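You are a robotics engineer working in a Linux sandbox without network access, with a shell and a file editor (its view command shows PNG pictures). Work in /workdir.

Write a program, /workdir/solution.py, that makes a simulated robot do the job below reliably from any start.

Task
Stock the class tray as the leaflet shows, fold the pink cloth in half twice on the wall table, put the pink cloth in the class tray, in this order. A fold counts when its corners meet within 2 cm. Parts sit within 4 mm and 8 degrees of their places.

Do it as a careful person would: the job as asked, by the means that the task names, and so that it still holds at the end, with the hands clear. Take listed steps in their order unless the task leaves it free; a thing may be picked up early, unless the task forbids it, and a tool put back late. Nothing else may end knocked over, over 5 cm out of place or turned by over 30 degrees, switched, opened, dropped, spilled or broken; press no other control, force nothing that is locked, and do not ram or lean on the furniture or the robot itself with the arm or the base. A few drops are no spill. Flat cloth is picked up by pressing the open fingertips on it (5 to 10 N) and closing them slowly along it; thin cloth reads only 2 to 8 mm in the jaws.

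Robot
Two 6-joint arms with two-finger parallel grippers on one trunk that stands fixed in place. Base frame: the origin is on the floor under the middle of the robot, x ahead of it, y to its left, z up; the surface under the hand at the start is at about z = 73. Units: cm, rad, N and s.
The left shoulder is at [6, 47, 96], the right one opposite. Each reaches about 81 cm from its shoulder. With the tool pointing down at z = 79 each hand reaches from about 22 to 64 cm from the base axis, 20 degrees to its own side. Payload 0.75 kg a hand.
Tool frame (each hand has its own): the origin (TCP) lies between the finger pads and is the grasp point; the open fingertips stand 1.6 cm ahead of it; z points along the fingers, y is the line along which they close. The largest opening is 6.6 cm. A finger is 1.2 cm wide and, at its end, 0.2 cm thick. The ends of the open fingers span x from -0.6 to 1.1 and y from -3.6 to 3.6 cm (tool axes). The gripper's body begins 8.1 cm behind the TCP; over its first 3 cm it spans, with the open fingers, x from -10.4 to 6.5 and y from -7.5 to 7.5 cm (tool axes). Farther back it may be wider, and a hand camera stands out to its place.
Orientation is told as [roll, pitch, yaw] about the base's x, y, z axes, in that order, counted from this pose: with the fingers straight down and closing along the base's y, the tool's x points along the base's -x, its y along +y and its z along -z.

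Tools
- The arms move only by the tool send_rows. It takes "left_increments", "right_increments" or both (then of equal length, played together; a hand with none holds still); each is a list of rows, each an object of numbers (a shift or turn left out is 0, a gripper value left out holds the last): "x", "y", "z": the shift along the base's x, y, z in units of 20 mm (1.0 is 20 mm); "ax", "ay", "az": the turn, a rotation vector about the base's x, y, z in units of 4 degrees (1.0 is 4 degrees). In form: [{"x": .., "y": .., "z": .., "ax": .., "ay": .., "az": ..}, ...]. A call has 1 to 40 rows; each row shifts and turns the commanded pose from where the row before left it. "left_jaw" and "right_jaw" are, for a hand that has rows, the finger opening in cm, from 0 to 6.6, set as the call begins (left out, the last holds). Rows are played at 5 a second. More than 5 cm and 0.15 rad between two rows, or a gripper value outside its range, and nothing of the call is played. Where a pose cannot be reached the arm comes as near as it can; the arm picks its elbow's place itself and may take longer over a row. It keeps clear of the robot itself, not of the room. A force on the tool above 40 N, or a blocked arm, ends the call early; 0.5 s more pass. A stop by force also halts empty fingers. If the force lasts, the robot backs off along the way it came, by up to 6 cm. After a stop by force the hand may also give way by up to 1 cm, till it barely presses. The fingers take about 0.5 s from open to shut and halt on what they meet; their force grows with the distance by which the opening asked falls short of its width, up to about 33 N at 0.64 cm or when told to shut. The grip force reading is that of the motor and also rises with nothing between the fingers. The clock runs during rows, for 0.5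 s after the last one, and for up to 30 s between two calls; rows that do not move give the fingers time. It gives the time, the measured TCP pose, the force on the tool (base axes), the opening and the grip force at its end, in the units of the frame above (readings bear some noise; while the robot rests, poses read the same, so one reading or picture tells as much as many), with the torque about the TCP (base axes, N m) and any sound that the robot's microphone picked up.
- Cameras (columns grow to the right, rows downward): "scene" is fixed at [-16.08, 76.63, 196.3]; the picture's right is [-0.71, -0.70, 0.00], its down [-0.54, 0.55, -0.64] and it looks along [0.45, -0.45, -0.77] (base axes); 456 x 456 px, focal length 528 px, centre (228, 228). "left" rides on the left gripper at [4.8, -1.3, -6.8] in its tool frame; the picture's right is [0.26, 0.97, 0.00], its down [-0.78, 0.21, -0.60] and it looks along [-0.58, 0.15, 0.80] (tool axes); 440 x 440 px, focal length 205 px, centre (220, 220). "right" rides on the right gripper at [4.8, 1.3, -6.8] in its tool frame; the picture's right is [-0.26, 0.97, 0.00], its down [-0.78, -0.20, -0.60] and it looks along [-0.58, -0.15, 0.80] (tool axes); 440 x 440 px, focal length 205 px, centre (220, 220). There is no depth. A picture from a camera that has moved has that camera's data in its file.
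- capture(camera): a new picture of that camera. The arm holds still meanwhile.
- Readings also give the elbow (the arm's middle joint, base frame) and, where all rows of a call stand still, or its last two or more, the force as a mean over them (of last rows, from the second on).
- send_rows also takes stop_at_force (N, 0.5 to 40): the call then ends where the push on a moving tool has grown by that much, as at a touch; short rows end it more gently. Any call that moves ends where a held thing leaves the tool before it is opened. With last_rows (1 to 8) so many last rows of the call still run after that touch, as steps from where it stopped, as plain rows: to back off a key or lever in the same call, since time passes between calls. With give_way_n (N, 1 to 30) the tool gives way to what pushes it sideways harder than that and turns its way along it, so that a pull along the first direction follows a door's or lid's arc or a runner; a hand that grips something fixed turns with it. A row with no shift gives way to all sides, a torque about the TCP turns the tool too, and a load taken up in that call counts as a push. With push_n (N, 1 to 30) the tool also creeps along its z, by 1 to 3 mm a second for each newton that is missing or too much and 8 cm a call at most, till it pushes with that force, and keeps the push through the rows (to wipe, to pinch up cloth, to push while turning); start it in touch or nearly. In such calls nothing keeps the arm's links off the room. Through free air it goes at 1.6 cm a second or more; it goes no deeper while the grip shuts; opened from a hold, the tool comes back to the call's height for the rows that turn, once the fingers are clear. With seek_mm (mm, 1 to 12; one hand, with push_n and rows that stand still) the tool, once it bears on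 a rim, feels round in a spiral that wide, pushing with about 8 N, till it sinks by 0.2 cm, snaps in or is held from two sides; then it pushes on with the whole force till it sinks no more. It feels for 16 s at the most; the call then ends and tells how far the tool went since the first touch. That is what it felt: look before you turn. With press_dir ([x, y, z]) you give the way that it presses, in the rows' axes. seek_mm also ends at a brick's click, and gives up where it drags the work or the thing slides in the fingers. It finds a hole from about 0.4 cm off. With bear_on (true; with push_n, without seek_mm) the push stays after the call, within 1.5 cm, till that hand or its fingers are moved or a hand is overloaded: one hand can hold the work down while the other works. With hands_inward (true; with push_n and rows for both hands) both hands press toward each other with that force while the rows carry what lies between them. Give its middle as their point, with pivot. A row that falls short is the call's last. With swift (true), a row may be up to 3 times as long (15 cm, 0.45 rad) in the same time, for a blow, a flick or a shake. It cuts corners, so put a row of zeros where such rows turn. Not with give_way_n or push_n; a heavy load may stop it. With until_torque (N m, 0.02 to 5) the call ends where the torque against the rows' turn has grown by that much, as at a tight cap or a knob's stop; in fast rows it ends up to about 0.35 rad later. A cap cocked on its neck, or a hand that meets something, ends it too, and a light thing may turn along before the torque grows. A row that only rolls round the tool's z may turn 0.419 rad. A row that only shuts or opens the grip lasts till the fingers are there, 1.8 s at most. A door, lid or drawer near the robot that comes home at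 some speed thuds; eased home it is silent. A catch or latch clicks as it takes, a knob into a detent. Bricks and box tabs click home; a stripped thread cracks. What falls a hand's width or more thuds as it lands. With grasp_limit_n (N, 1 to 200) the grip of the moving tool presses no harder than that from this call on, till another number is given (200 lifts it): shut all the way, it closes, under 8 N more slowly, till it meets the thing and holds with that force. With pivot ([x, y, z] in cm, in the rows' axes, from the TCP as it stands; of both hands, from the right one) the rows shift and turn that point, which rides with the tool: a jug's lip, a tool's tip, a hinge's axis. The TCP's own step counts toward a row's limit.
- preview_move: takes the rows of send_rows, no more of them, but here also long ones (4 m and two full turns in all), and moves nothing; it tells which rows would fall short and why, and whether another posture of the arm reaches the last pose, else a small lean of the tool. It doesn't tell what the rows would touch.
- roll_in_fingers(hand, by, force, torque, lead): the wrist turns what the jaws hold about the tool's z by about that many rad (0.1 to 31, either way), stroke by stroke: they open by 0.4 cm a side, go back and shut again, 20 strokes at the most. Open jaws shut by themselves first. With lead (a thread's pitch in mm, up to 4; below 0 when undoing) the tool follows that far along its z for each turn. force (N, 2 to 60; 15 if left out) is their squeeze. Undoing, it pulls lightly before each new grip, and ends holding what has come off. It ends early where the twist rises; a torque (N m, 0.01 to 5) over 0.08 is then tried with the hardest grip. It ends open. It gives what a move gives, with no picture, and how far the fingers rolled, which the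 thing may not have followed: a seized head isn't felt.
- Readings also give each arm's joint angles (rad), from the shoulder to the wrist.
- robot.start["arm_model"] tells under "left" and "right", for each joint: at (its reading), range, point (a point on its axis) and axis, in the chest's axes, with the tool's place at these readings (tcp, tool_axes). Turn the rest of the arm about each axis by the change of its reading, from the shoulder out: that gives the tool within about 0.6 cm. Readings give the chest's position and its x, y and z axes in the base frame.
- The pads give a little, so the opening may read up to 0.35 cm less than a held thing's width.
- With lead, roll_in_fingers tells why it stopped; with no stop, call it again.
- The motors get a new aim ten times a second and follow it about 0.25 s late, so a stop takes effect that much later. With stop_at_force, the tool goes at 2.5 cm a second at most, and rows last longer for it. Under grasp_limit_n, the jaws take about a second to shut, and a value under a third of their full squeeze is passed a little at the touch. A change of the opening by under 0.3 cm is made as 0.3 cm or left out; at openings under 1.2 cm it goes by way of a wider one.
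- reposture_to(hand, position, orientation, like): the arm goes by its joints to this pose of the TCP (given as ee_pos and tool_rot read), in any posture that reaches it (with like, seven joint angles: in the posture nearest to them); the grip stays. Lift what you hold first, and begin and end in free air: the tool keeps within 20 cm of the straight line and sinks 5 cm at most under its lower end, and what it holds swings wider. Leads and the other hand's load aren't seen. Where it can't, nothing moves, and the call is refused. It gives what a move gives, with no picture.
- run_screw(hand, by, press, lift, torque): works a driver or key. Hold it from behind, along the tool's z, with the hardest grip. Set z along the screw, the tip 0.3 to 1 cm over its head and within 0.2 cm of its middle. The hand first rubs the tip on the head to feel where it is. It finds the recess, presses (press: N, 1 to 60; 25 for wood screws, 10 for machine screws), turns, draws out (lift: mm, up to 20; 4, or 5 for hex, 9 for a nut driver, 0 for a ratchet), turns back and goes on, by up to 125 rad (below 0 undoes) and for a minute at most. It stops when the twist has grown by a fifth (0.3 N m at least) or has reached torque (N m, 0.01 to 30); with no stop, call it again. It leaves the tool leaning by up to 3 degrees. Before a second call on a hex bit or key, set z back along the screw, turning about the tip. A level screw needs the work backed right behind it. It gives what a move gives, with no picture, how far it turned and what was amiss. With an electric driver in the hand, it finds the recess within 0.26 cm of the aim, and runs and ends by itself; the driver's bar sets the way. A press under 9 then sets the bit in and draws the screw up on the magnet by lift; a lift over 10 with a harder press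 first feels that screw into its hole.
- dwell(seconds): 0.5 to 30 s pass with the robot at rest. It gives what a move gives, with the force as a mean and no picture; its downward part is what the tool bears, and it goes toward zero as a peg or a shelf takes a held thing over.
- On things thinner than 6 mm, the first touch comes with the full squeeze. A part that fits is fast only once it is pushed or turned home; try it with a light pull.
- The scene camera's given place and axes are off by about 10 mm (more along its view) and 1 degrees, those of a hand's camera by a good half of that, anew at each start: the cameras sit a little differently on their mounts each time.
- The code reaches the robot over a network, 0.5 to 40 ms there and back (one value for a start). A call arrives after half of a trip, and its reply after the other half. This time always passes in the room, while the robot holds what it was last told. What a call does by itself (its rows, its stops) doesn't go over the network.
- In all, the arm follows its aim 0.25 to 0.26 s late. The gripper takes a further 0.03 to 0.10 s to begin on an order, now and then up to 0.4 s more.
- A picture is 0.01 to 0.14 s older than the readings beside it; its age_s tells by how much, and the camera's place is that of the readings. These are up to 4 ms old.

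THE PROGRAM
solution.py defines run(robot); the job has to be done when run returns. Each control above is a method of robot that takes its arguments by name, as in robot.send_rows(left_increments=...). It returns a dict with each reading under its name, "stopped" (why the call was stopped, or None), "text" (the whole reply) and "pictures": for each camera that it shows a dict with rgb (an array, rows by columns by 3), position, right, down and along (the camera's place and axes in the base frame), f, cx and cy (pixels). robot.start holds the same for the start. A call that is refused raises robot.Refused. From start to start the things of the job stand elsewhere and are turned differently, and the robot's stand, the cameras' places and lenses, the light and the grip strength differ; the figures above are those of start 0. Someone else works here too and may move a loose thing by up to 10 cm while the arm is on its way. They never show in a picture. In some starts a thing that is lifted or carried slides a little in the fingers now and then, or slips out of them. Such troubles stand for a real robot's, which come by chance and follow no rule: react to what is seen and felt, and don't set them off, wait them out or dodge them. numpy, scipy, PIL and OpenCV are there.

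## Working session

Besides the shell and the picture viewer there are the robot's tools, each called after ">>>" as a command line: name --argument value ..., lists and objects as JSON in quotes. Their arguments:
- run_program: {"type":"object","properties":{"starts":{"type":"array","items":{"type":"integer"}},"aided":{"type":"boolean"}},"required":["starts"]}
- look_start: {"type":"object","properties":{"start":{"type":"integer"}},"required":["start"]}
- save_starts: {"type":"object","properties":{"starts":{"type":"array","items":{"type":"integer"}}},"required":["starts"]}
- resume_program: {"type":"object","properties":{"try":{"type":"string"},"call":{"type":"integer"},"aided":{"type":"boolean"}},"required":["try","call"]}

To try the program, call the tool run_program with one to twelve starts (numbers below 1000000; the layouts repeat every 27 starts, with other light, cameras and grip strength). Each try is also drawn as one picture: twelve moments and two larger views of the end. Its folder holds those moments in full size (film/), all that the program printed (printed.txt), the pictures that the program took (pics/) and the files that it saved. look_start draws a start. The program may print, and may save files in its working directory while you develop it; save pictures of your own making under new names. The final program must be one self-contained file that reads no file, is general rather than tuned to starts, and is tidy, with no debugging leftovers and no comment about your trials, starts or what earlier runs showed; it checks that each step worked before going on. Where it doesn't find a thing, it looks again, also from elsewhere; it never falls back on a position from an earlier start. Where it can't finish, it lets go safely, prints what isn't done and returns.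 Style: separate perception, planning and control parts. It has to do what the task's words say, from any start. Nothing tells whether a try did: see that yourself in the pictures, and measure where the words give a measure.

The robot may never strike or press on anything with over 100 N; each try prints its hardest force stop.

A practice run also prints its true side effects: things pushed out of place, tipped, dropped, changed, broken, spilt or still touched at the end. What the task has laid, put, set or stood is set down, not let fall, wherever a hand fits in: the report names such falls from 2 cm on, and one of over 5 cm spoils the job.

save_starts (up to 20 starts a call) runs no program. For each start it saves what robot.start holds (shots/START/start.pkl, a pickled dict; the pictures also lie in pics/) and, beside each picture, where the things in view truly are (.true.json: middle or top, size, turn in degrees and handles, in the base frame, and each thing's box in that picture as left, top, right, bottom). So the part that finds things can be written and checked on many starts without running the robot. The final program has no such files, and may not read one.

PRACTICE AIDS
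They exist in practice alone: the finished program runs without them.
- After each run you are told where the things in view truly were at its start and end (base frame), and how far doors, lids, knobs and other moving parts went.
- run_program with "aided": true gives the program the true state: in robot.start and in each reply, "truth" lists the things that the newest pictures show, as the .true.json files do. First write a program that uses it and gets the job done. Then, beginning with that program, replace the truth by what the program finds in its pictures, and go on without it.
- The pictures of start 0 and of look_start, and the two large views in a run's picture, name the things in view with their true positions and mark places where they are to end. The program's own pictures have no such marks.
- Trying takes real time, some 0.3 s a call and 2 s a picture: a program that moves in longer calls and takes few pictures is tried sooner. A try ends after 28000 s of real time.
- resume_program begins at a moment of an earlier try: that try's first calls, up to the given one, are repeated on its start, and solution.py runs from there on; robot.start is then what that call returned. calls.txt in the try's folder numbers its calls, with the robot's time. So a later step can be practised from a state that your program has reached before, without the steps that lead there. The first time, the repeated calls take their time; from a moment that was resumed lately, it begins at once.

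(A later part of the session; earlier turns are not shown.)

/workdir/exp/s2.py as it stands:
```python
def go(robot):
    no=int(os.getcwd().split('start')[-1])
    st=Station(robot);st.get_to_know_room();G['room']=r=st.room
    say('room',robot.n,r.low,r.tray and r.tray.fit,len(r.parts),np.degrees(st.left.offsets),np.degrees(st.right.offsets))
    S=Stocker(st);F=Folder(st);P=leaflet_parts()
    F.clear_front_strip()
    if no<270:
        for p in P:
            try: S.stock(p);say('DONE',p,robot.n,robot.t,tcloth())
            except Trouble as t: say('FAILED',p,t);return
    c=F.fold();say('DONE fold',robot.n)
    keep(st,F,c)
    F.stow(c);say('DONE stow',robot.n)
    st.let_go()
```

View /workdir/v/m.png

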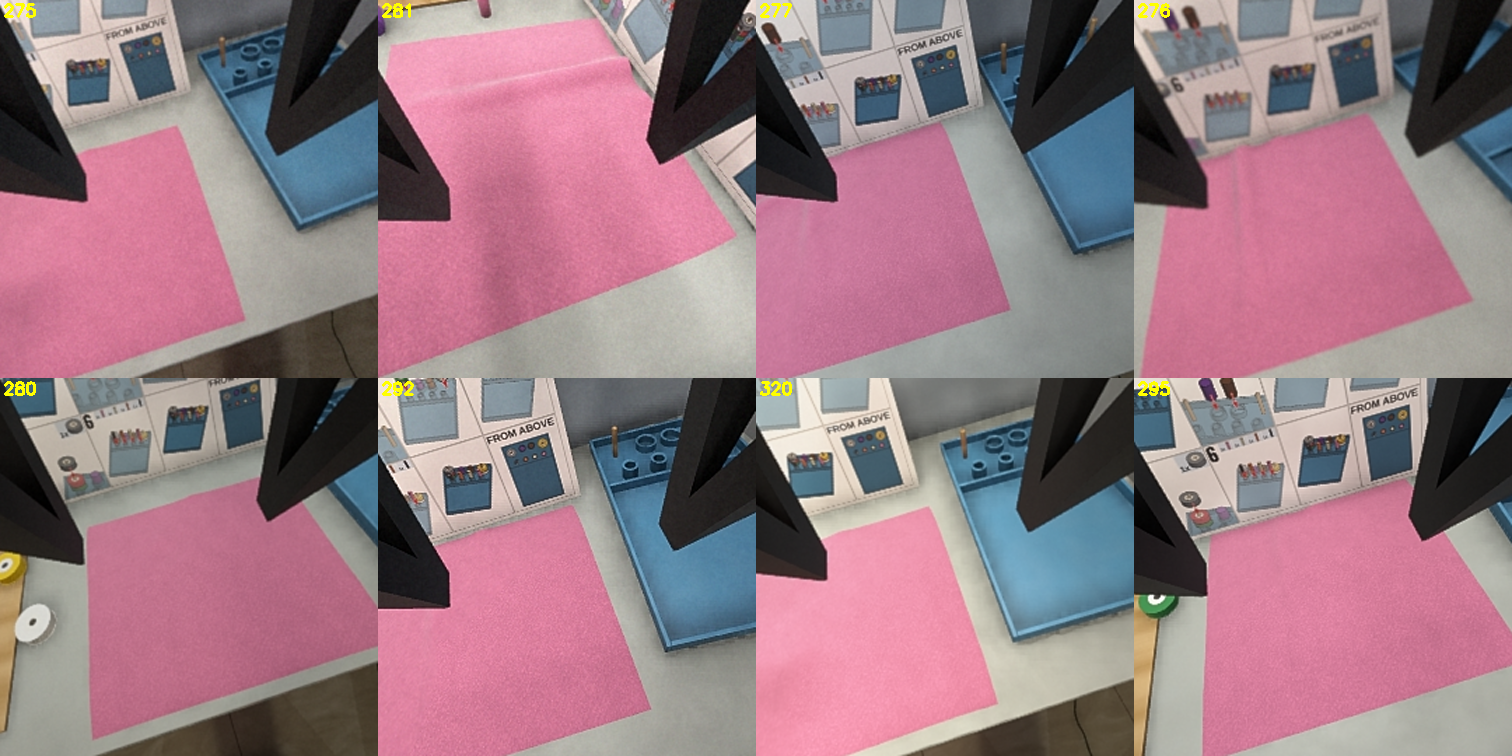

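```bash
cd /workdir && wc -l src/*.py exp/dbg.py exp/s2.py && cat src/a_head.py src/i_fold.py
```

```text
   218 src/a_head.py
   167 src/b_view.py
   161 src/c_cloth.py
   316 src/d_parts.py
   201 src/e_room.py
   246 src/h_plan.py
   152 src/i_fold.py
   240 src/m_arm.py
   166 src/p_job.py
   258 src/q_stock.py
   242 src/r_fold.py
    77 exp/dbg.py
    14 exp/s2.py
  2458 total
"""Stock the class tray as the leaflet shows, fold the pink cloth twice and lay it in the tray.

Units are cm and rad in the robot's base frame. The file has five parts: geometry, perception,
planning, control and the job itself.
"""
from collections import namedtuple
from contextlib import suppress
from copy import copy
from dataclasses import dataclass, field, replace
from functools import lru_cache
from itertools import product
from math import acos, atan2, ceil, cos, degrees, hypot, pi, radians, sin

import cv2
import numpy as np
from numpy.linalg import norm
from scipy.ndimage import map_coordinates
from scipy.optimize import least_squares, linear_sum_assignment
from scipy.spatial.transform import Rotation

TABLE_Z = 73.0
UP = np.array([0.0, 0.0, 1.0])
PAD = np.array([0.29, 0.0, 0.9])  # the middle of the finger pads in the tool's frame
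TIP = np.array([0.29, 0.0, 1.6])  # the point between the fingertips


class Trouble(Exception):
    """A step did not work."""


# ======================================================================================
# Geometry
# ======================================================================================

def rot(vector):
    return cv2.Rodrigues(np.asarray(vector, float))[0]


def rot_vector(matrix):
    return Rotation.from_matrix(matrix).as_rotvec()


def rot_y(angle):
    return np.array([[cos(angle), 0, sin(angle)], [0, 1, 0], [-sin(angle), 0, cos(angle)]])


def rot_z(angle):
    return np.array([[cos(angle), -sin(angle), 0], [sin(angle), cos(angle), 0], [0, 0, 1]])


def unit(vectors):
    return vectors / np.maximum(norm(vectors, axis=-1, keepdims=True), 1e-9)


def wrap(angle):
    return (angle + pi) % (2 * pi) - pi


def heading(angle):
    return np.array([cos(angle), sin(angle), 0.0])


def bearing(vector):
    return atan2(vector[1], vector[0])


def angle_between(a, b):
    return acos(np.clip(unit(a) @ unit(b), -1, 1))


class Pose:
    """A place p with axes R (columns). `a @ b` chains poses, `a(points)` maps points."""

    def __init__(self, p, R=np.eye(3)):
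        self.p, self.R = np.array(p, float), np.array(R, float)

    def __matmul__(self, other):
        return Pose(self(other.p), self.R @ other.R)

    def __call__(self, points):
        return np.asarray(points, float) @ self.R.T + self.p

    def local(self, points):
        return (np.asarray(points, float) - self.p) @ self.R

    def inverse(self):
        return Pose(-self.p @ self.R, self.R.T)

    def shifted(self, shift):
        return Pose(self.p + shift, self.R)

    def turned(self, vector, about=None):
        about = self.p if about is None else about
        turn = rot(vector)
        return Pose(about + turn @ (self.p - about), turn @ self.R)

    def toward(self, other, share):
        turn = rot(rot_vector(other.R @ self.R.T) * share)
        return Pose(self.p + (other.p - self.p) * share, turn @ self.R)

    def gap(self, other):
        return norm(other.p - self.p), norm(rot_vector(other.R @ self.R.T))


def tool_axes(azimuth, lean=0.0, roll=0.0):
    """Fingers down, leaning outward by `lean` toward `azimuth` and rolled about themselves."""
    return rot_z(azimuth) @ rot_y(pi - lean) @ rot_z(-roll)


class Kinematics:
    """One arm: waist, shoulder, elbow and a three-joint wrist."""

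    UPPER_ARM, FOREARM, HAND = (5.955, 30.0), 30.0, 19.97
    LOW = np.array([-3.0, -1.78, 0.06, -3.0, -1.8, -3.0])
    HIGH = np.array([3.0, 1.2, 3.07, 3.0, 2.16, 3.0])

    def __init__(self, side):
        self.sign = 1 if side == "right" else -1
        self.shoulder = np.array([6.0, -47.0 * self.sign, 96.0])

    def joints(self, q):
        """The elbow, the wrist and the tool's pose."""
        upper = rot_z(self.sign * q[0]) @ rot_y(q[1])
        lower = upper @ rot_y(q[2])
        hand = lower @ rot_z(self.sign * q[3]) @ rot_y(q[4]) @ rot_z(self.sign * q[5])
        elbow = self.shoulder + upper @ [self.UPPER_ARM[0], 0, self.UPPER_ARM[1]]
        wrist = elbow + lower[:, 2] * self.FOREARM
        return elbow, wrist, Pose(wrist + hand[:, 2] * self.HAND, hand)

    def forward(self, q):
        return self.joints(q)[2]

    def wrist_range(self, pose):
        return norm(pose.p - self.HAND * pose.R[:, 2] - self.shoulder)

    def inverse(self, pose, near=None):
        """The elbow-up joint angles of a pose; beyond reach, those of the stretched arm."""
        w = pose.p - self.HAND * pose.R[:, 2] - self.shoulder
        upper, bend = hypot(*self.UPPER_ARM), atan2(*self.UPPER_ARM)
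        span = np.clip(norm(w), 5.0, upper + self.FOREARM - 1e-3)
        inner = acos((upper ** 2 + span ** 2 - self.FOREARM ** 2) / (2 * upper * span))
        q1 = atan2(hypot(w[0], w[1]), w[2]) - inner - bend
        q2 = acos((span ** 2 - upper ** 2 - self.FOREARM ** 2) / (2 * upper * self.FOREARM)) + bend
        m = (rot_z(bearing(w)) @ rot_y(q1 + q2)).T @ pose.R
        q3, q4, q5 = atan2(m[1, 2], m[0, 2]), acos(np.clip(m[2, 2], -1, 1)), atan2(m[2, 1], -m[2, 0])
        signs = np.array([self.sign, 1, 1, self.sign, 1, self.sign])
        both = signs * wrap(np.array([[bearing(w), q1, q2, q3, q4, q5],
                                      [bearing(w), q1, q2, q3 + pi, -q4, q5 + pi]]))
        if near is None:
            return both[0]
        return both[np.argmin(norm(both - near, axis=1))]

    def nudge(self, q, point, target, joints):
        """Small turns of three joints that bring a point of the tool to a target; if these can't, the first three."""
        here, turns = self.forward(q)(point), np.zeros(6)
        levers = np.array([(self.forward(q + 1e-4 * joint)(point) - here) / 1e-4 for joint in np.eye(6)])
        if np.linalg.svd(levers[joints])[1][-1] < 6:
            joints = [0, 1, 2]
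        for _ in range(2):
            turns[joints] += np.linalg.lstsq(levers[joints].T, target - self.forward(q + turns)(point), rcond=0.03)[0]
        return turns

    def reaches(self, pose, spare=1.0):
        q = self.inverse(pose)
        within = (q > self.LOW).all() and (q < self.HIGH).all()
        return within and self.wrist_range(pose) < hypot(*self.UPPER_ARM) + self.FOREARM - spare

    def weight_torques(self, q):
        """Rough torques (N m) of the arm's own weight about the shoulder and the elbow."""
        elbow, wrist, tool = self.joints(q)
        out = heading(self.sign * q[0])
        masses = ((0.7 * elbow + 0.3 * self.shoulder, 0.8), (0.35 * elbow + 0.65 * wrist, 0.73),
                  (0.55 * wrist + 0.45 * tool.p, 0.72))
        return np.array([sum(0.0981 * m * (p - joint) @ out for p, m in masses[first:])
                         for first, joint in enumerate((self.shoulder, elbow))])


class Box:
    def __init__(self, pose, low, high):
        self.pose = Pose(pose((np.array(low) + high) / 2), pose.R)
        self.half = (np.array(high) - low) / 2
        self.centre, self.size = self.pose.p, norm(self.half)

    def distance(self, points):
        beyond = abs(self.pose.local(points)) - self.half
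        return norm(np.maximum(beyond, 0), axis=-1) + np.minimum(beyond.max(-1), 0)


class Cylinder:
    def __init__(self, base, axis, radius, low, high, bore=-9.0):
        self.centre, self.axis, self.half = base + axis * (low + high) / 2, axis, (high - low) / 2
        self.radius, self.bore, self.size = radius, bore, hypot(radius, self.half)

    def distance(self, points):
        offsets = points - self.centre
        along = offsets @ self.axis
        off_axis = np.sqrt(np.maximum((offsets ** 2).sum(-1) - along ** 2, 0))
        side, end = np.maximum(off_axis - self.radius, self.bore - off_axis), abs(along) - self.half
        return np.hypot(np.maximum(side, 0), np.maximum(end, 0)) + np.minimum(np.maximum(side, end), 0)


def circle(count):
    angles = np.arange(count) * 2 * pi / count
    return np.c_[np.cos(angles), np.sin(angles), np.zeros(count)]


def across(axis):
    """Two directions square to the axis and to each other."""
    first = unit(np.cross(axis, [1, 0, 0] if abs(axis[0]) < 0.7 else [0, 1, 0]))
    return np.array([first, np.cross(axis, first)])


def inset(points, corners):
    """How far points lie inside the anticlockwise corners."""
    inward = np.cross(UP, unit(np.roll(corners, -1, 0) - corners))
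    return ((points[:, None] - corners) * inward).sum(2).min(1)


# ======================================================================================
# Planning: the cloth
# ======================================================================================

AHEAD, LEFT = np.eye(3)[:2]
PINCH_INSET, PINCH_OPENING = 2.2, 3.2  # how far inside its edge the cloth is pinched, and how much goes into the jaws
OVERHANG, CREASE_Y, PACKET_END = 2.2, 4.0, 53.0
FLAP = np.array([2.2, 3.1, -1.2])  # where the open corner comes to lie, from the left fingertips that let it go
CREASE_TILT, EDGE_TILT, SCOOP_TILT = 40, 50, 52
SCOOP_DEPTH = 2.2


def tip_pose(kinematics, point, axes, toward=None, tip=TIP):
    """The fingertips at a point, leaning as far as the arm needs: toward the given way, else away from the shoulder."""
    toward = heading(bearing(point - kinematics.shoulder)) if toward is None else toward
    for lean in np.radians(np.arange(70)):
        leaning = rot(np.cross(toward, UP) * lean) @ axes
        pose = Pose(point - leaning @ tip, leaning)
        if kinematics.wrist_range(pose) < 59.0 and kinematics.inverse(pose)[1] < 1.17:
            break
    return pose


def keyed(keys, count):
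    """So many steps along straight lines through the keys, the first key left out."""
    shares = np.linspace(0, len(keys) - 1, count + 1)[1:]
    return np.array([np.interp(shares, np.arange(len(keys)), column) for column in np.transpose(keys)]).T


def eased(count):
    return (1 - np.cos(np.linspace(0, pi, count))) / 2


def plan_slide(kinematics, room, near_edge):
    """For each hand, where to press on the cloth and how to slide it, so that its near edge comes to this x."""
    slides = []
    for arm, near, far in zip(kinematics, room.cloth[[3, 0]], room.cloth[[2, 1]]):
        shift, inward = (near_edge - near[0]) * AHEAD, 3.0 * arm.sign * LEFT
        leading, trailing = (far, near) if near_edge > room.cloth[[3, 0], 0].mean() else (near, far)
        for back in np.arange(3.5, 12):
            point = leading + back * unit(trailing - leading) + inward
            farthest = point + np.maximum(shift, 0)
            ends = [tip_pose(arm, farthest, rot_y(-lean) @ tool_axes(bearing(farthest - arm.shoulder))) for lean in np.radians([0, 10, 20])]
            ends = [end for end in ends if clearance(end, 0.0, room.fixtures()) > 1.5]
            if ends and ends[0].R[2, 2] < -0.85:
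                break
        slides.append((ends[0].shifted(point - farthest), shift - 0.2 * inward))
    return slides


def plan_pinches(kinematics, corners):
    """Both hands on the line that halves the cloth, closing across it, their cameras to the right."""
    ends = (corners[2] + corners[3]) / 2 - 0.05 * AHEAD, (corners[0] + corners[1]) / 2 - 0.25 * AHEAD
    along = unit(ends[1] - ends[0])
    return [tip_pose(arm, end + PINCH_INSET * inward, tool_axes(bearing(-along)), inward)
            for arm, end, inward in zip(kinematics, ends, (along, -along))]


def holding_pose(kinematics, point, tilt, roll=0.0, opening=0.0):
    """The fingers slanting toward the other hand, the lower fingertip at the point; a roll turns what they hold over, away from the robot."""
    side = kinematics.sign
    axes = tool_axes(side * radians(83), radians(tilt), -side * radians(90 + roll))
    return tip_pose(kinematics, point, axes, tip=TIP - [0, side * opening / 2, 0])


def plan_first_fold(kinematics, pinches, hang, table_front, STRETCH=-0.25):
    """Three pairs of paths: lift the cloth until it hangs double, turn it by a quarter, and lay it down to the right.

    The strip then runs away from the robot, and its near end sticks out over the table's edge.
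    """
    tips = [pinch(TIP) for pinch in pinches]
    middle, span, sweep = np.mean(tips, 0), norm(tips[0] - tips[1]) / 2 + STRETCH, 6 + (hang - 2.9) / 0.8
    end = np.array([table_front - OVERHANG + PINCH_INSET + span, CREASE_Y, CLOTH_Z])
    lifted, top = middle + (hang + 3) * UP, end + sweep * LEFT + (hang + 2) * UP

    def poses(centre, turned, laid):
        half = span * heading((1 - turned) * bearing(tips[0] - tips[1]))
        axes = [pinch.toward(Pose(pinch.p, last), turned).R for pinch, last in zip(pinches, (tool_axes(0, radians(33)), tool_axes(0)))]
        return (tip_pose(kinematics[0], centre + half, axes[0]),
                tip_pose(kinematics[1], centre - half, rot(AHEAD * radians(CREASE_TILT) * laid) @ axes[1]))

    stages = ([poses(middle + z * UP, 0, 0) for z in np.linspace(6, hang + 3, 8)],
              [poses(lifted + s * (top - lifted), s, 0) for s in np.r_[eased(28), np.ones(5)]],
              [poses(end + (1 - s) * sweep * LEFT + np.interp(s * sweep, [0, 6, sweep], [hang + 0.8, hang - 1.6, 1.3]) * UP, 1, s)
               for s in np.linspace(0, 1, 25)])
    return [list(zip(*stage)) for stage in stages]


class SecondFold:
    """Paths for two hands that hold the strip's near corners and turn them over like a page.

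    A key is the place of the left fingertips, their tilt, the hands' roll, and the angle by which the held end has turned.
    """

    def __init__(self, kinematics, tips, stagger):
        self.kinematics, self.start = kinematics, tips[0]
        self.apart = np.array([stagger, tips[1][1] - tips[0][1] + 0.3, 0])

    def paths(self, keys, count, yaw=0.0):
        pairs = []
        for (*point, tilt, roll, turned), share in zip(keyed(keys, count), np.linspace(0, 1, count)):
            apart = rot_z(yaw * share) @ rot_y(radians(turned)) @ self.apart
            pairs.append((holding_pose(self.kinematics[0], np.array(point), tilt, roll),
                          holding_pose(self.kinematics[1], point + apart, CREASE_TILT, min(roll, 145))))
        return list(zip(*pairs))

    def key(self, x, height, *angles):
        return (x, self.start[1], TABLE_Z + height, *angles)

    def lift(self, far_end):
        """Lifting the held end draws the far one to the packet's place; then the hands pass over the line of the fold."""
        x, half, height = self.start[0], (far_end - self.start[0] - PINCH_INSET) / 2, far_end - PACKET_END + 5.8
        fold, top = PACKET_END - half - PINCH_INSET, self.key(x, height, 45, 55, 60)
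        up = self.paths([(*self.start, EDGE_TILT, 0, 0), self.key(x + 0.3, 0.5 * height, 46, 30, 35), top], 16)
        over = self.paths([top, self.key(fold, half + 0.6, 42, 90, 90), self.key(fold + 0.38 * half, 0.88 * half, 42, 105, 110),
                           self.key(fold + 0.62 * half, 0.6 * half, 42, 120, 130)], 24)
        return up, over

    def close(self, here, corner, yaw):
        goal = corner - rot_z(yaw) @ FLAP
        between = 0.25 * here + 0.75 * goal + 0.8 * UP
        return self.paths([(*here, 42, 120, 130), (*between, 46, 160, 160), (*goal, EDGE_TILT, 180, 180)], 16, yaw)


def scooping_pose(kinematics, point, azimuth, tilt, opening=0.0):
    """The right hand with its fingers slanting toward the azimuth, the lower fingertip at the point; the wrist stays near its middle."""
    side = 1 if azimuth < pi / 4 else -1
    return tip_pose(kinematics, point, tool_axes(azimuth, radians(tilt), side * pi / 2), tip=TIP + [0, side * opening / 2, 0])


def plan_scoop(kinematics, corners):
    """The point of the packet's spine to take and the azimuth to come from, as near the middle and as square as the arm's reach allows."""
    for step in range(8):
        spine = (corners[0] + corners[3]) / 2 + 0.3 * step * unit(corners[0] - corners[3])
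        azimuth = radians(12 + 2.5 * step)
        if kinematics.wrist_range(scooping_pose(kinematics, spine + SCOOP_DEPTH * heading(azimuth), azimuth, SCOOP_TILT, 6.6)) < 56.5:
            break
    return spine, azimuth


def plan_stowing(kinematics, tray, grip, azimuth, hang):
    """Two paths for the right hand: lift the packet by its spine and turn it, then trail it over the tray's left rim and lay it down."""
    across = wrap(2 * bearing(tray.pose.R[:, 0])) / 2 + pi / 2
    middle = tray.pose([tray.COMPARTMENT, 0, tray.FLOOR])
    lift = [scooping_pose(kinematics, grip + ahead * heading(azimuth) + z * UP, azimuth, tilt)
            for ahead, z, tilt in ((1, 4, 45), (3, 10, 35), (5, hang + 4, 20))]
    lay = [scooping_pose(kinematics, middle + v * heading(across) + z * UP, across - 0.6 * azimuth, tilt)
           for v, z, tilt in ((19, hang + 3.5, 15), (14, hang - 0.5, 25), (8, 0.62 * hang, 35), (1, 0.4 * hang, 43),
                              (-4, 3.2, 46), (-6.6, 1.7, 46), (-6.9, 1.0, 46))]
    return lift + lay[:1], lay[1:]
```

```bash
cd /workdir && cat src/r_fold.py && cat exp/s2.py exp/dbg.py
```

```text
# ======================================================================================
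# The job: the cloth
# ======================================================================================

STRIP_LOOKS = [(17, 22, 92, 0, 5, 0), (6, 22, 90, 0, 0, 0)]


class Folder:
    """Shifts the cloth, folds it twice and lays it in the tray."""

    def __init__(self, station):
        self.station, self.room = station, station.room
        self.left, self.right = self.arms = station.arms
        self.kinematics = [arm.kinematics for arm in self.arms]
        self.size = cloth_size(self.room.cloth)
        self.hang = (self.size[0] - PINCH_OPENING) / 2 + 0.3

    def touch_down(self, poses, opening, force):
        """Bring both hands down on the cloth until they press on it."""
        for arm, pose in zip(self.arms, poses):
            self.station.travel(arm, pose.shifted(-7 * arm.kinematics.sign * LEFT), jaw=opening)
        glide(self.arms, [pose.shifted(3 * UP) for pose in poses], 2.5)
        glide(self.arms, [pose.shifted(0.4 * UP) for pose in poses], 1.0)
        press({arm: [{}] * 4 for arm in self.arms}, force)

    def lift_off(self, height):
        glide(self.arms, [arm.pose.shifted(height * UP) for arm in self.arms], 1.0)

    def slide(self, near_edge):
        poses, shifts = zip(*plan_slide(self.kinematics, self.room, near_edge))
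        self.touch_down(poses, 0.0, 4)
        say('  pressed', [(a.pose.p - p.p, a.force[2].item()) for a, p in zip(self.arms, poses)], shifts)  #D
        press({arm: [dict(zip("xyz", (shift / ROW_SHIFT / 8).tolist()))] * 8 + [{}] for arm, shift in zip(self.arms, shifts)}, 4)
        say('  slid', [(a.pose.p - p.p, a.force[2].item()) for a, p in zip(self.arms, poses)])  #D
        self.lift_off(4)
        self.station.look_for_cloth()

    def clear_front_strip(self):
        """Slide the open cloth back until a spool has room in front of it."""
        for _ in range(3):
            say('strip', *bare_spot(self.room), tcloth())  #D
            if bare_spot(self.room)[1] > 5.8:
                return
            self.slide(self.room.low[0] + 6.8)

    def draw_near(self):
        """Slide the open cloth forward where the hands could not pinch it with upright fingers."""
        self.station.look_for_cloth()
        for _ in range(2):
            leaning = any(pose.R[2, 2] > -0.997 for pose in plan_pinches(self.kinematics, self.room.cloth))
            if leaning and self.room.cloth[[0, 3], 0].mean() > self.room.low[0] + 2:
                self.slide(self.room.low[0] + 0.7)

    def aim_pinches(self):
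        """Each hand looks from above its own end of the cloth, so that its camera's errors are its own."""
        corners = self.room.cloth.copy()
        for arm, pose, own_end in zip(self.arms, plan_pinches(self.kinematics, corners), ([2, 3], [0, 1])):
            self.station.travel(arm, pose.shifted(15 * UP), jaw=6.6)
            seen = find_cloth([arm.look()])
            dbgcloth('aim', seen - corners)  #D
            if abs(seen - corners)[own_end].max() < 1.5:
                corners[own_end] = seen[own_end]
        return plan_pinches(self.kinematics, corners)

    @staticmethod
    def holds_cloth(arm):
        return 0.05 < arm.width < 1.0

    def pinch(self):
        """Pinch up both ends of the line that halves the cloth; gives the hands' poses there."""
        for _ in range(4):
            self.draw_near()
            poses = self.aim_pinches()
            c0 = own()  #D
            self.touch_down(poses, PINCH_OPENING, 10)
            level_fingertips(self.arms, 10)
            press({arm: [{}] * 10 for arm in self.arms}, 10, jaw=0.0, grasp_limit_n=7.5)
            play({arm: [{}] * 3 for arm in self.arms}, 0.0, grasp_limit_n=200)
            say('  grab', [(a.pose.p - p.p, a.width, round(degrees(acos(-p.R[2, 2])))) for a, p in zip(self.arms, poses)])  #D
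            self.right.look(); say('P pinch', PINCH_OPENING, None if c0 is None else (own() - c0)[[0, 3, 1, 2], 0])  #D
            self.lift_off(3)
            glide(self.arms, [pose.shifted(5 * UP) for pose in poses], 1.0)
            say('  lifted', [a.width for a in self.arms])  #D
            if all(map(self.holds_cloth, self.arms)):
                return poses
            say('TROUBLE pinch')  #D
            glide(self.arms, [pose.shifted(1.0 * UP) for pose in poses], 1.0)
            play({arm: [{}] * 4 for arm in self.arms}, 6.6)
            self.lift_off(6)
        raise Trouble("the cloth could not be pinched up")

    def lead(self, paths):
        done = move_together(self.arms, paths)
        say('  led', [(a.pose.p - p[-1].p, a.width) for a, p in zip(self.arms, paths)])  #D
        if not done or not all(map(self.holds_cloth, self.arms)):
            raise Trouble("the cloth slipped out of the fingers")

    @staticmethod
    def withdraw(arm, opening, shift):
        """Open the fingers and draw them out of the cloth."""
        arm.jaws(opening, 3)
        arm.move(arm.pose.shifted(shift), step=1.0)
        arm.move(arm.pose.shifted(8 * UP), step=2.0)

    def look_at_strip(self, places):
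        front = self.room.low[0]
        views = []
        for place in places:
            self.station.go(self.left, look_pose(self.left, front + place[0], *place[1:]), jaw=6.6)
            views.append(self.left.look())
        dbgcloth('strip', find_cloth(views))  #D
        return find_cloth(views)

    def first_fold(self):
        """Halve the cloth and draw its near end over the table's edge; the right hand keeps its hold. Gives the strip's corners."""
        front = self.room.low[0]
        for paths in plan_first_fold(self.kinematics, self.pinch(), self.hang, front):
            self.lead(paths)
            shot('f1', self.left, (self.left.pose(TIP) + self.right.pose(TIP)) / 2)  #D
        self.withdraw(self.left, 2.5, -3 * self.left.pose.R[:, 2])
        corners = self.look_at_strip(STRIP_LOOKS)
        for _ in range(3):
            missing = corners[3, 0] - (front - OVERHANG - 0.2)
            say('  missing', missing)  #D
            if not missing > 0.25:
                break
            self.right.move(self.right.pose.shifted(-min(1.2 * missing, 2.0) * AHEAD), step=0.5)
            corners = self.look_at_strip(STRIP_LOOKS[::-1])
        return corners

    def take_open_corner(self, corners):
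        """Reach under the open corner where it sticks out over the table's edge, and grip both layers."""
        arm = self.left
        edge = np.array([self.room.low[0], corners[3, 1] - 0.6, TABLE_Z])
        ways = [holding_pose(arm.kinematics, edge + place, 43, 0, 6.0) for place in
                ([-2, 6, 6], [-2.4, 4, 1], [-2.3, 2.5, -2.2], [-1.7, -0.3, -2.5], [-1.6, -1.7, -2.5])]
        self.station.go(arm, ways[0], jaw=6.0)
        arm.move(*ways[:3], step=1.2)
        arm.move(*ways[3:], step=0.8)
        shot('under', arm, edge, ways[4])  #D
        arm.move(holding_pose(arm.kinematics, edge + [-1.5, -2.0, -0.6], 46, 0, 6.0),
                 holding_pose(arm.kinematics, edge + [-1.2, -2.4, 0.4], EDGE_TILT, 0, 6.0),
                 holding_pose(arm.kinematics, edge + [-0.4, -2.7, 0.4], EDGE_TILT, 0, 6.0), step=0.5)
        for opening, rise in ((3.6, 0.5), (1.6, 0.8), (0.0, 1.0)):
            arm.move(holding_pose(arm.kinematics, edge + [-0.4, -2.7, rise], EDGE_TILT, 0, opening), step=1.0, jaw=opening)
        arm.jaws(0.0, 3)
        shot('shut', arm, edge)  #D
        if not self.holds_cloth(arm):
            raise Trouble("the left hand could not take the cloth's corners")

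    def second_fold(self, strip):
        """Gives the middle of the packet."""
        self.take_open_corner(strip)
        tips = [arm.pose(TIP) for arm in self.arms]
        plan = SecondFold(self.kinematics, tips, 1.2)
        for paths in plan.lift(strip[2, 0]):
            self.lead(paths)
        view, corner = self.left.look(), np.array([PACKET_END, strip[2, 1] + 2.0, CLOTH_Z])
        seen, end = open_corner(view, corner), find_cloth([view], self.left.pose(TIP)[0] + 2.5)
        dbgcloth('free end', np.array([seen, end[1], end[2]]))  #D
        corner = corner if np.isnan(seen).any() else seen
        yaw = np.clip(np.nan_to_num(bearing(corner - end[1]) - pi / 2), -0.15, 0.15)
        self.lead(plan.close(self.left.pose(TIP), corner, yaw))
        seen = open_corner(self.left.look(), corner)
        miss = (seen - rot_z(yaw) @ FLAP - self.left.pose(TIP)) * [1, 1, 0]
        dbgcloth('corner', np.array([seen, miss]))  #D
        if 0.3 < norm(miss) < 2.5:
            glide(self.arms, [arm.pose.shifted(miss) for arm in self.arms], 0.4)
        shot('closed', self.left, corner)  #D
        self.withdraw(self.right, 2.0, [0, -3.5, 1.5])
        self.station.go(self.right, self.right.pose.shifted(-12 * LEFT))
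        self.withdraw(self.left, 1.5, [0, 4.0, 1.5])
        shot('done', self.left, corner)  #D
        return corner - [self.size[1] / 4, self.size[0] / 4, 0]

    def find_packet(self, near):
        """The corners of the twice folded cloth, which should lie near this point."""
        views = []
        for pose in looks_round(self.right.kinematics, self.room, near):
            self.station.travel(self.right, pose, jaw=6.6)
            views.append(self.right.look())
            corners = find_cloth(views)
            dbgcloth('packet', corners)  #D
            if len(views) > 1 and not np.isnan(corners).any():
                return corners
        raise Trouble("the folded cloth is nowhere to be seen")

    def fold(self):
        """Gives the corners of the packet."""
        corners = self.find_packet(self.second_fold(self.first_fold()))
        say('packet size', cloth_size(corners) - self.size[::-1] / 2)  #D
        if abs(cloth_size(corners) - self.size[::-1] / 2).max() > 2.5:
            raise Trouble("the second fold did not come out even")
        return corners

    def work_upper_finger(self, point, azimuth, tilt, openings):
        """Open or shut the right hand while its lower finger stays where it is."""
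        for opening in openings:
            self.right.move(scooping_pose(self.right.kinematics, point, azimuth, tilt, opening), step=1.0, jaw=opening)

    def scoop(self, corners):
        """Slip a finger under the packet's spine and grip it; gives the place and the azimuth of the grip."""
        arm = self.right
        spine, azimuth = plan_scoop(arm.kinematics, corners)
        before, under = (scooping_pose(arm.kinematics, spine + u * heading(azimuth), azimuth, SCOOP_TILT, 6.6) for u in (-1.5, SCOOP_DEPTH))
        say('  clear', degrees(azimuth), clearance(before, 6.6, self.room.fixtures()), arm.kinematics.inverse(before))  #D
        self.station.travel(arm, before, jaw=6.6)
        arm.move(before.shifted(2.5 * UP), step=2.0)
        arm.move(before, step=1.0)
        say('  low', arm.pose.p - before.p, arm.force)  #D
        arm.move(under, step=0.6)
        say('  under', arm.pose.p - under.p, arm.force); shot('under', arm, spine)  #D
        grip = spine + SCOOP_DEPTH * heading(azimuth)
        for opening, rise in ((4.5, 0.85), (2.5, 1.35), (1.2, 1.7), (0.0, 1.7)):
            self.work_upper_finger(grip + rise * UP, azimuth, SCOOP_TILT, [opening])
        arm.jaws(0.0, 3)
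        shot('spine', arm, spine)  #D
        return grip, azimuth

    def stow(self, corners):
        arm, tray = self.right, self.room.tray
        for _ in range(3):
            grip, azimuth = self.scoop(corners)
            if self.holds_cloth(arm):
                break
            self.withdraw(arm, 3.0, 0.5 * UP - 3.5 * heading(azimuth))
            corners = self.find_packet(corners.mean(0))
        else:
            raise Trouble("the folded cloth could not be picked up")
        for path in plan_stowing(arm.kinematics, tray, grip, azimuth, cloth_size(corners)[0] - SCOOP_DEPTH):
            if not arm.move(*path, step=1.2) or not self.holds_cloth(arm):
                raise Trouble("the cloth slipped out of the fingers")
            shot('stow', arm, tray.pose([tray.COMPARTMENT, 0, 0]))  #D
        azimuth = bearing(path[-1].R[:, 2])
        self.work_upper_finger(path[-1](TIP), azimuth, 46, (1.5, 3.0))
        arm.move(arm.pose.shifted(2.5 * UP - 3.5 * heading(azimuth)), step=1.0)
        corners = self.find_packet(tray.pose([tray.COMPARTMENT, 0, 0]))
        say('stowed', tray.pose.local(corners)[:, :2].ravel(), tcloth())  #D
        if not tray.contains(corners):
            raise Trouble("the cloth does not lie wholly in the tray's big compartment")


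def go(robot):
    no=int(os.getcwd().split('start')[-1])
    st=Station(robot);st.get_to_know_room();G['room']=r=st.room
    say('room',robot.n,r.low,r.tray and r.tray.fit,len(r.parts),np.degrees(st.left.offsets),np.degrees(st.right.offsets))
    S=Stocker(st);F=Folder(st);P=leaflet_parts()
    F.clear_front_strip()
    if no<270:
        for p in P:
            try: S.stock(p);say('DONE',p,robot.n,robot.t,tcloth())
            except Trouble as t: say('FAILED',p,t);return
    c=F.fold();say('DONE fold',robot.n)
    keep(st,F,c)
    F.stow(c);say('DONE stow',robot.n)
    st.let_go()
import pickle,os,time
np.set_printoptions(precision=2,suppress=True,linewidth=170)
OUT=open('out.txt','w');G={}
def say(*a): print(*[f'{x:.2f}' if isinstance(x,float) else x for x in a],file=OUT,flush=True)
class Rec:
    def __init__(s,robot): s.r=robot; s.start=robot.start; s.Refused=robot.Refused; s.truth=robot.start.get('truth'); s.n=0; G['r']=s; s.t=0
    def __getattr__(s,name):
        def call(**k):
            if s.n>G.get('limit',900): raise RuntimeError('call limit')
            r=getattr(s.r,name)(**k); s.n+=1
            if name=='capture': s.truth=r.get('truth')
            else:
                s.t=r.get('t',s.t)
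                if r.get('stopped'): say('STOP',s.n,r['stopped'][:200])
            return r
        return call
_look=Arm.look
def look(s):
    G['v']=v=_look(s);G['im']=None;return v
Arm.look=look
def canvas():
    if G.get('im') is None: G['im']=cv2.resize(np.clip(G['v'].rgb,0,255).astype(np.uint8)[...,::-1],None,fx=2,fy=2,interpolation=cv2.INTER_CUBIC)
    return G['im']
def dots(pts,col):
    v=G['v'];u=v.project(pts);im=canvas()
    for p in u[v.sees(u)]: cv2.circle(im,tuple(np.round((p*2+.5)*4).astype(int).tolist()),5,col,-1,cv2.LINE_AA,2)
    cv2.imwrite(f"d{G['r'].n:04d}.jpg",im[::-1,::-1],[cv2.IMWRITE_JPEG_QUALITY,92])
def truth(name): return [t for t in G['r'].truth or [] if name in t['name']]
def dbg(arm,tag,part,*more):
    v=G['v'];G['part']=part
    pickle.dump(dict(rgb=v.rgb.astype(np.float16),cam=(v.camera.p,v.camera.R),tool=(v.tool.p,v.tool.R),free=v.free,f=v.f,part=part and (part.colour,part.centre,part.axis),tag=tag,truth=G['r'].truth),open(f"v{G['r'].n:04d}.pkl",'wb'))
    if part is None: return dots(np.array([[0,0,300.]]),(0,0,0))
    dots(part_outline(part,v.camera.p)[0],(0,255,0))
    t=G['t']=min(truth(part.kind.name),key=lambda t:norm(t['centre']-part.centre),default=None)
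    say(' ',G['r'].n,tag,part.centre,f'fit {part.fit:.2f}',*more,*(('t-e',t['centre']-part.centre,t['tilt']) if t else ()))
def dbgtray(arm,tray):
    dots(tray.pose(tray.edges(tray.pose.local(G['v'].camera.p),G['room'].stocked)[0]),(0,0,255))
    T=[t for t in truth('class tray') if 'centre' in t]
    if T and G.get('t'):
        P=Pose([*T[0]['centre'][:2],73],rot_z(radians(T[0]['yaw']+90)))
        say('    REL',G['part'].kind.name,P.local(G['t']['centre'])-tray.pose.local(G['part'].centre),T[0]['centre'][:2],T[0]['yaw'],f'{tray.fit:.2f}')
def desc(m):
    if m.pose is None: return 'NONE'
    z=m.pose.R[:,2];return f"cost {m.cost:.1f} lean {degrees(acos(-z[2])):.0f} az {degrees(bearing(z)):.0f} open {m.opening:.1f}"
def run(robot):
    robot=Rec(robot);t0=time.time()
    try: go(robot)
    except Exception:
        import traceback;say(traceback.format_exc()[-700:])
    say('end',robot.n,robot.t,time.time()-t0,time.process_time())
def own():
    t=truth('cloth');return np.array(t[0]['own_corners']) if t else None
def fm(c): return ' | '.join(' '.join(f'{v:.1f}' for v in p) for p in c)+f" spread {norm(c[:,None]-c,axis=2).max():.1f}"
def tcloth(): return None if own() is None else fm(own())
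def dbgcloth(tag,c):
    ok=~np.isnan(c).any(1);dots(np.vstack([edge_points([G['v']])[0],[[0,0,300.]]]),(255,0,0))
    if ok.sum()>1: dots(np.vstack([np.linspace(a,b,30) for a,b in zip(c[ok],np.roll(c[ok],1,0))]),(0,255,0))
    say(' ',G['r'].n,tag,c[:,:2].ravel(),'T',tcloth())
def shot(tag,arm,O,goal=None):
    arm.look();dbg(None,tag,None);c=own();say('P',G['r'].n,tag,'' if c is None else fm(c-O),arm.width,'tip',arm.pose(TIP)-O,*(('miss',arm.pose.p-goal.p) if goal else ()))

def keep(st,*more):
    r=st.robot
    st.robot=st.left.robot=st.right.robot=None
    import types,sys
    m=sys.modules.setdefault(Station.__module__,types.ModuleType(Station.__module__));m.__dict__.update({k:v for k,v in globals().items() if isinstance(v,type)})
    pickle.dump((st,more),open(f'state{r.n}.pkl','wb'));say('KEPT',r.n)
    st.robot=st.left.robot=st.right.robot=r
def restore(robot,src,again=False):
    import glob,types,sys
    m=sys.modules.setdefault(Station.__module__,types.ModuleType(Station.__module__));m.__dict__.update({k:v for k,v in globals().items() if isinstance(v,type)})
    no=os.getcwd().split('start')[-1];f=sorted(glob.glob(f'/workdir/runs/{src}_start{no}/state*.pkl'))[-1]
    st,more=pickle.load(open(f,'rb'));st.robot=st.left.robot=st.right.robot=robot;robot.n=int(f.split('state')[-1][:-4]);G['room']=st.room
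    if again:
        robot.n=0
        for a in st.arms: a.take(robot.start);a.guess_aim(0.5)
    return st,*more
```

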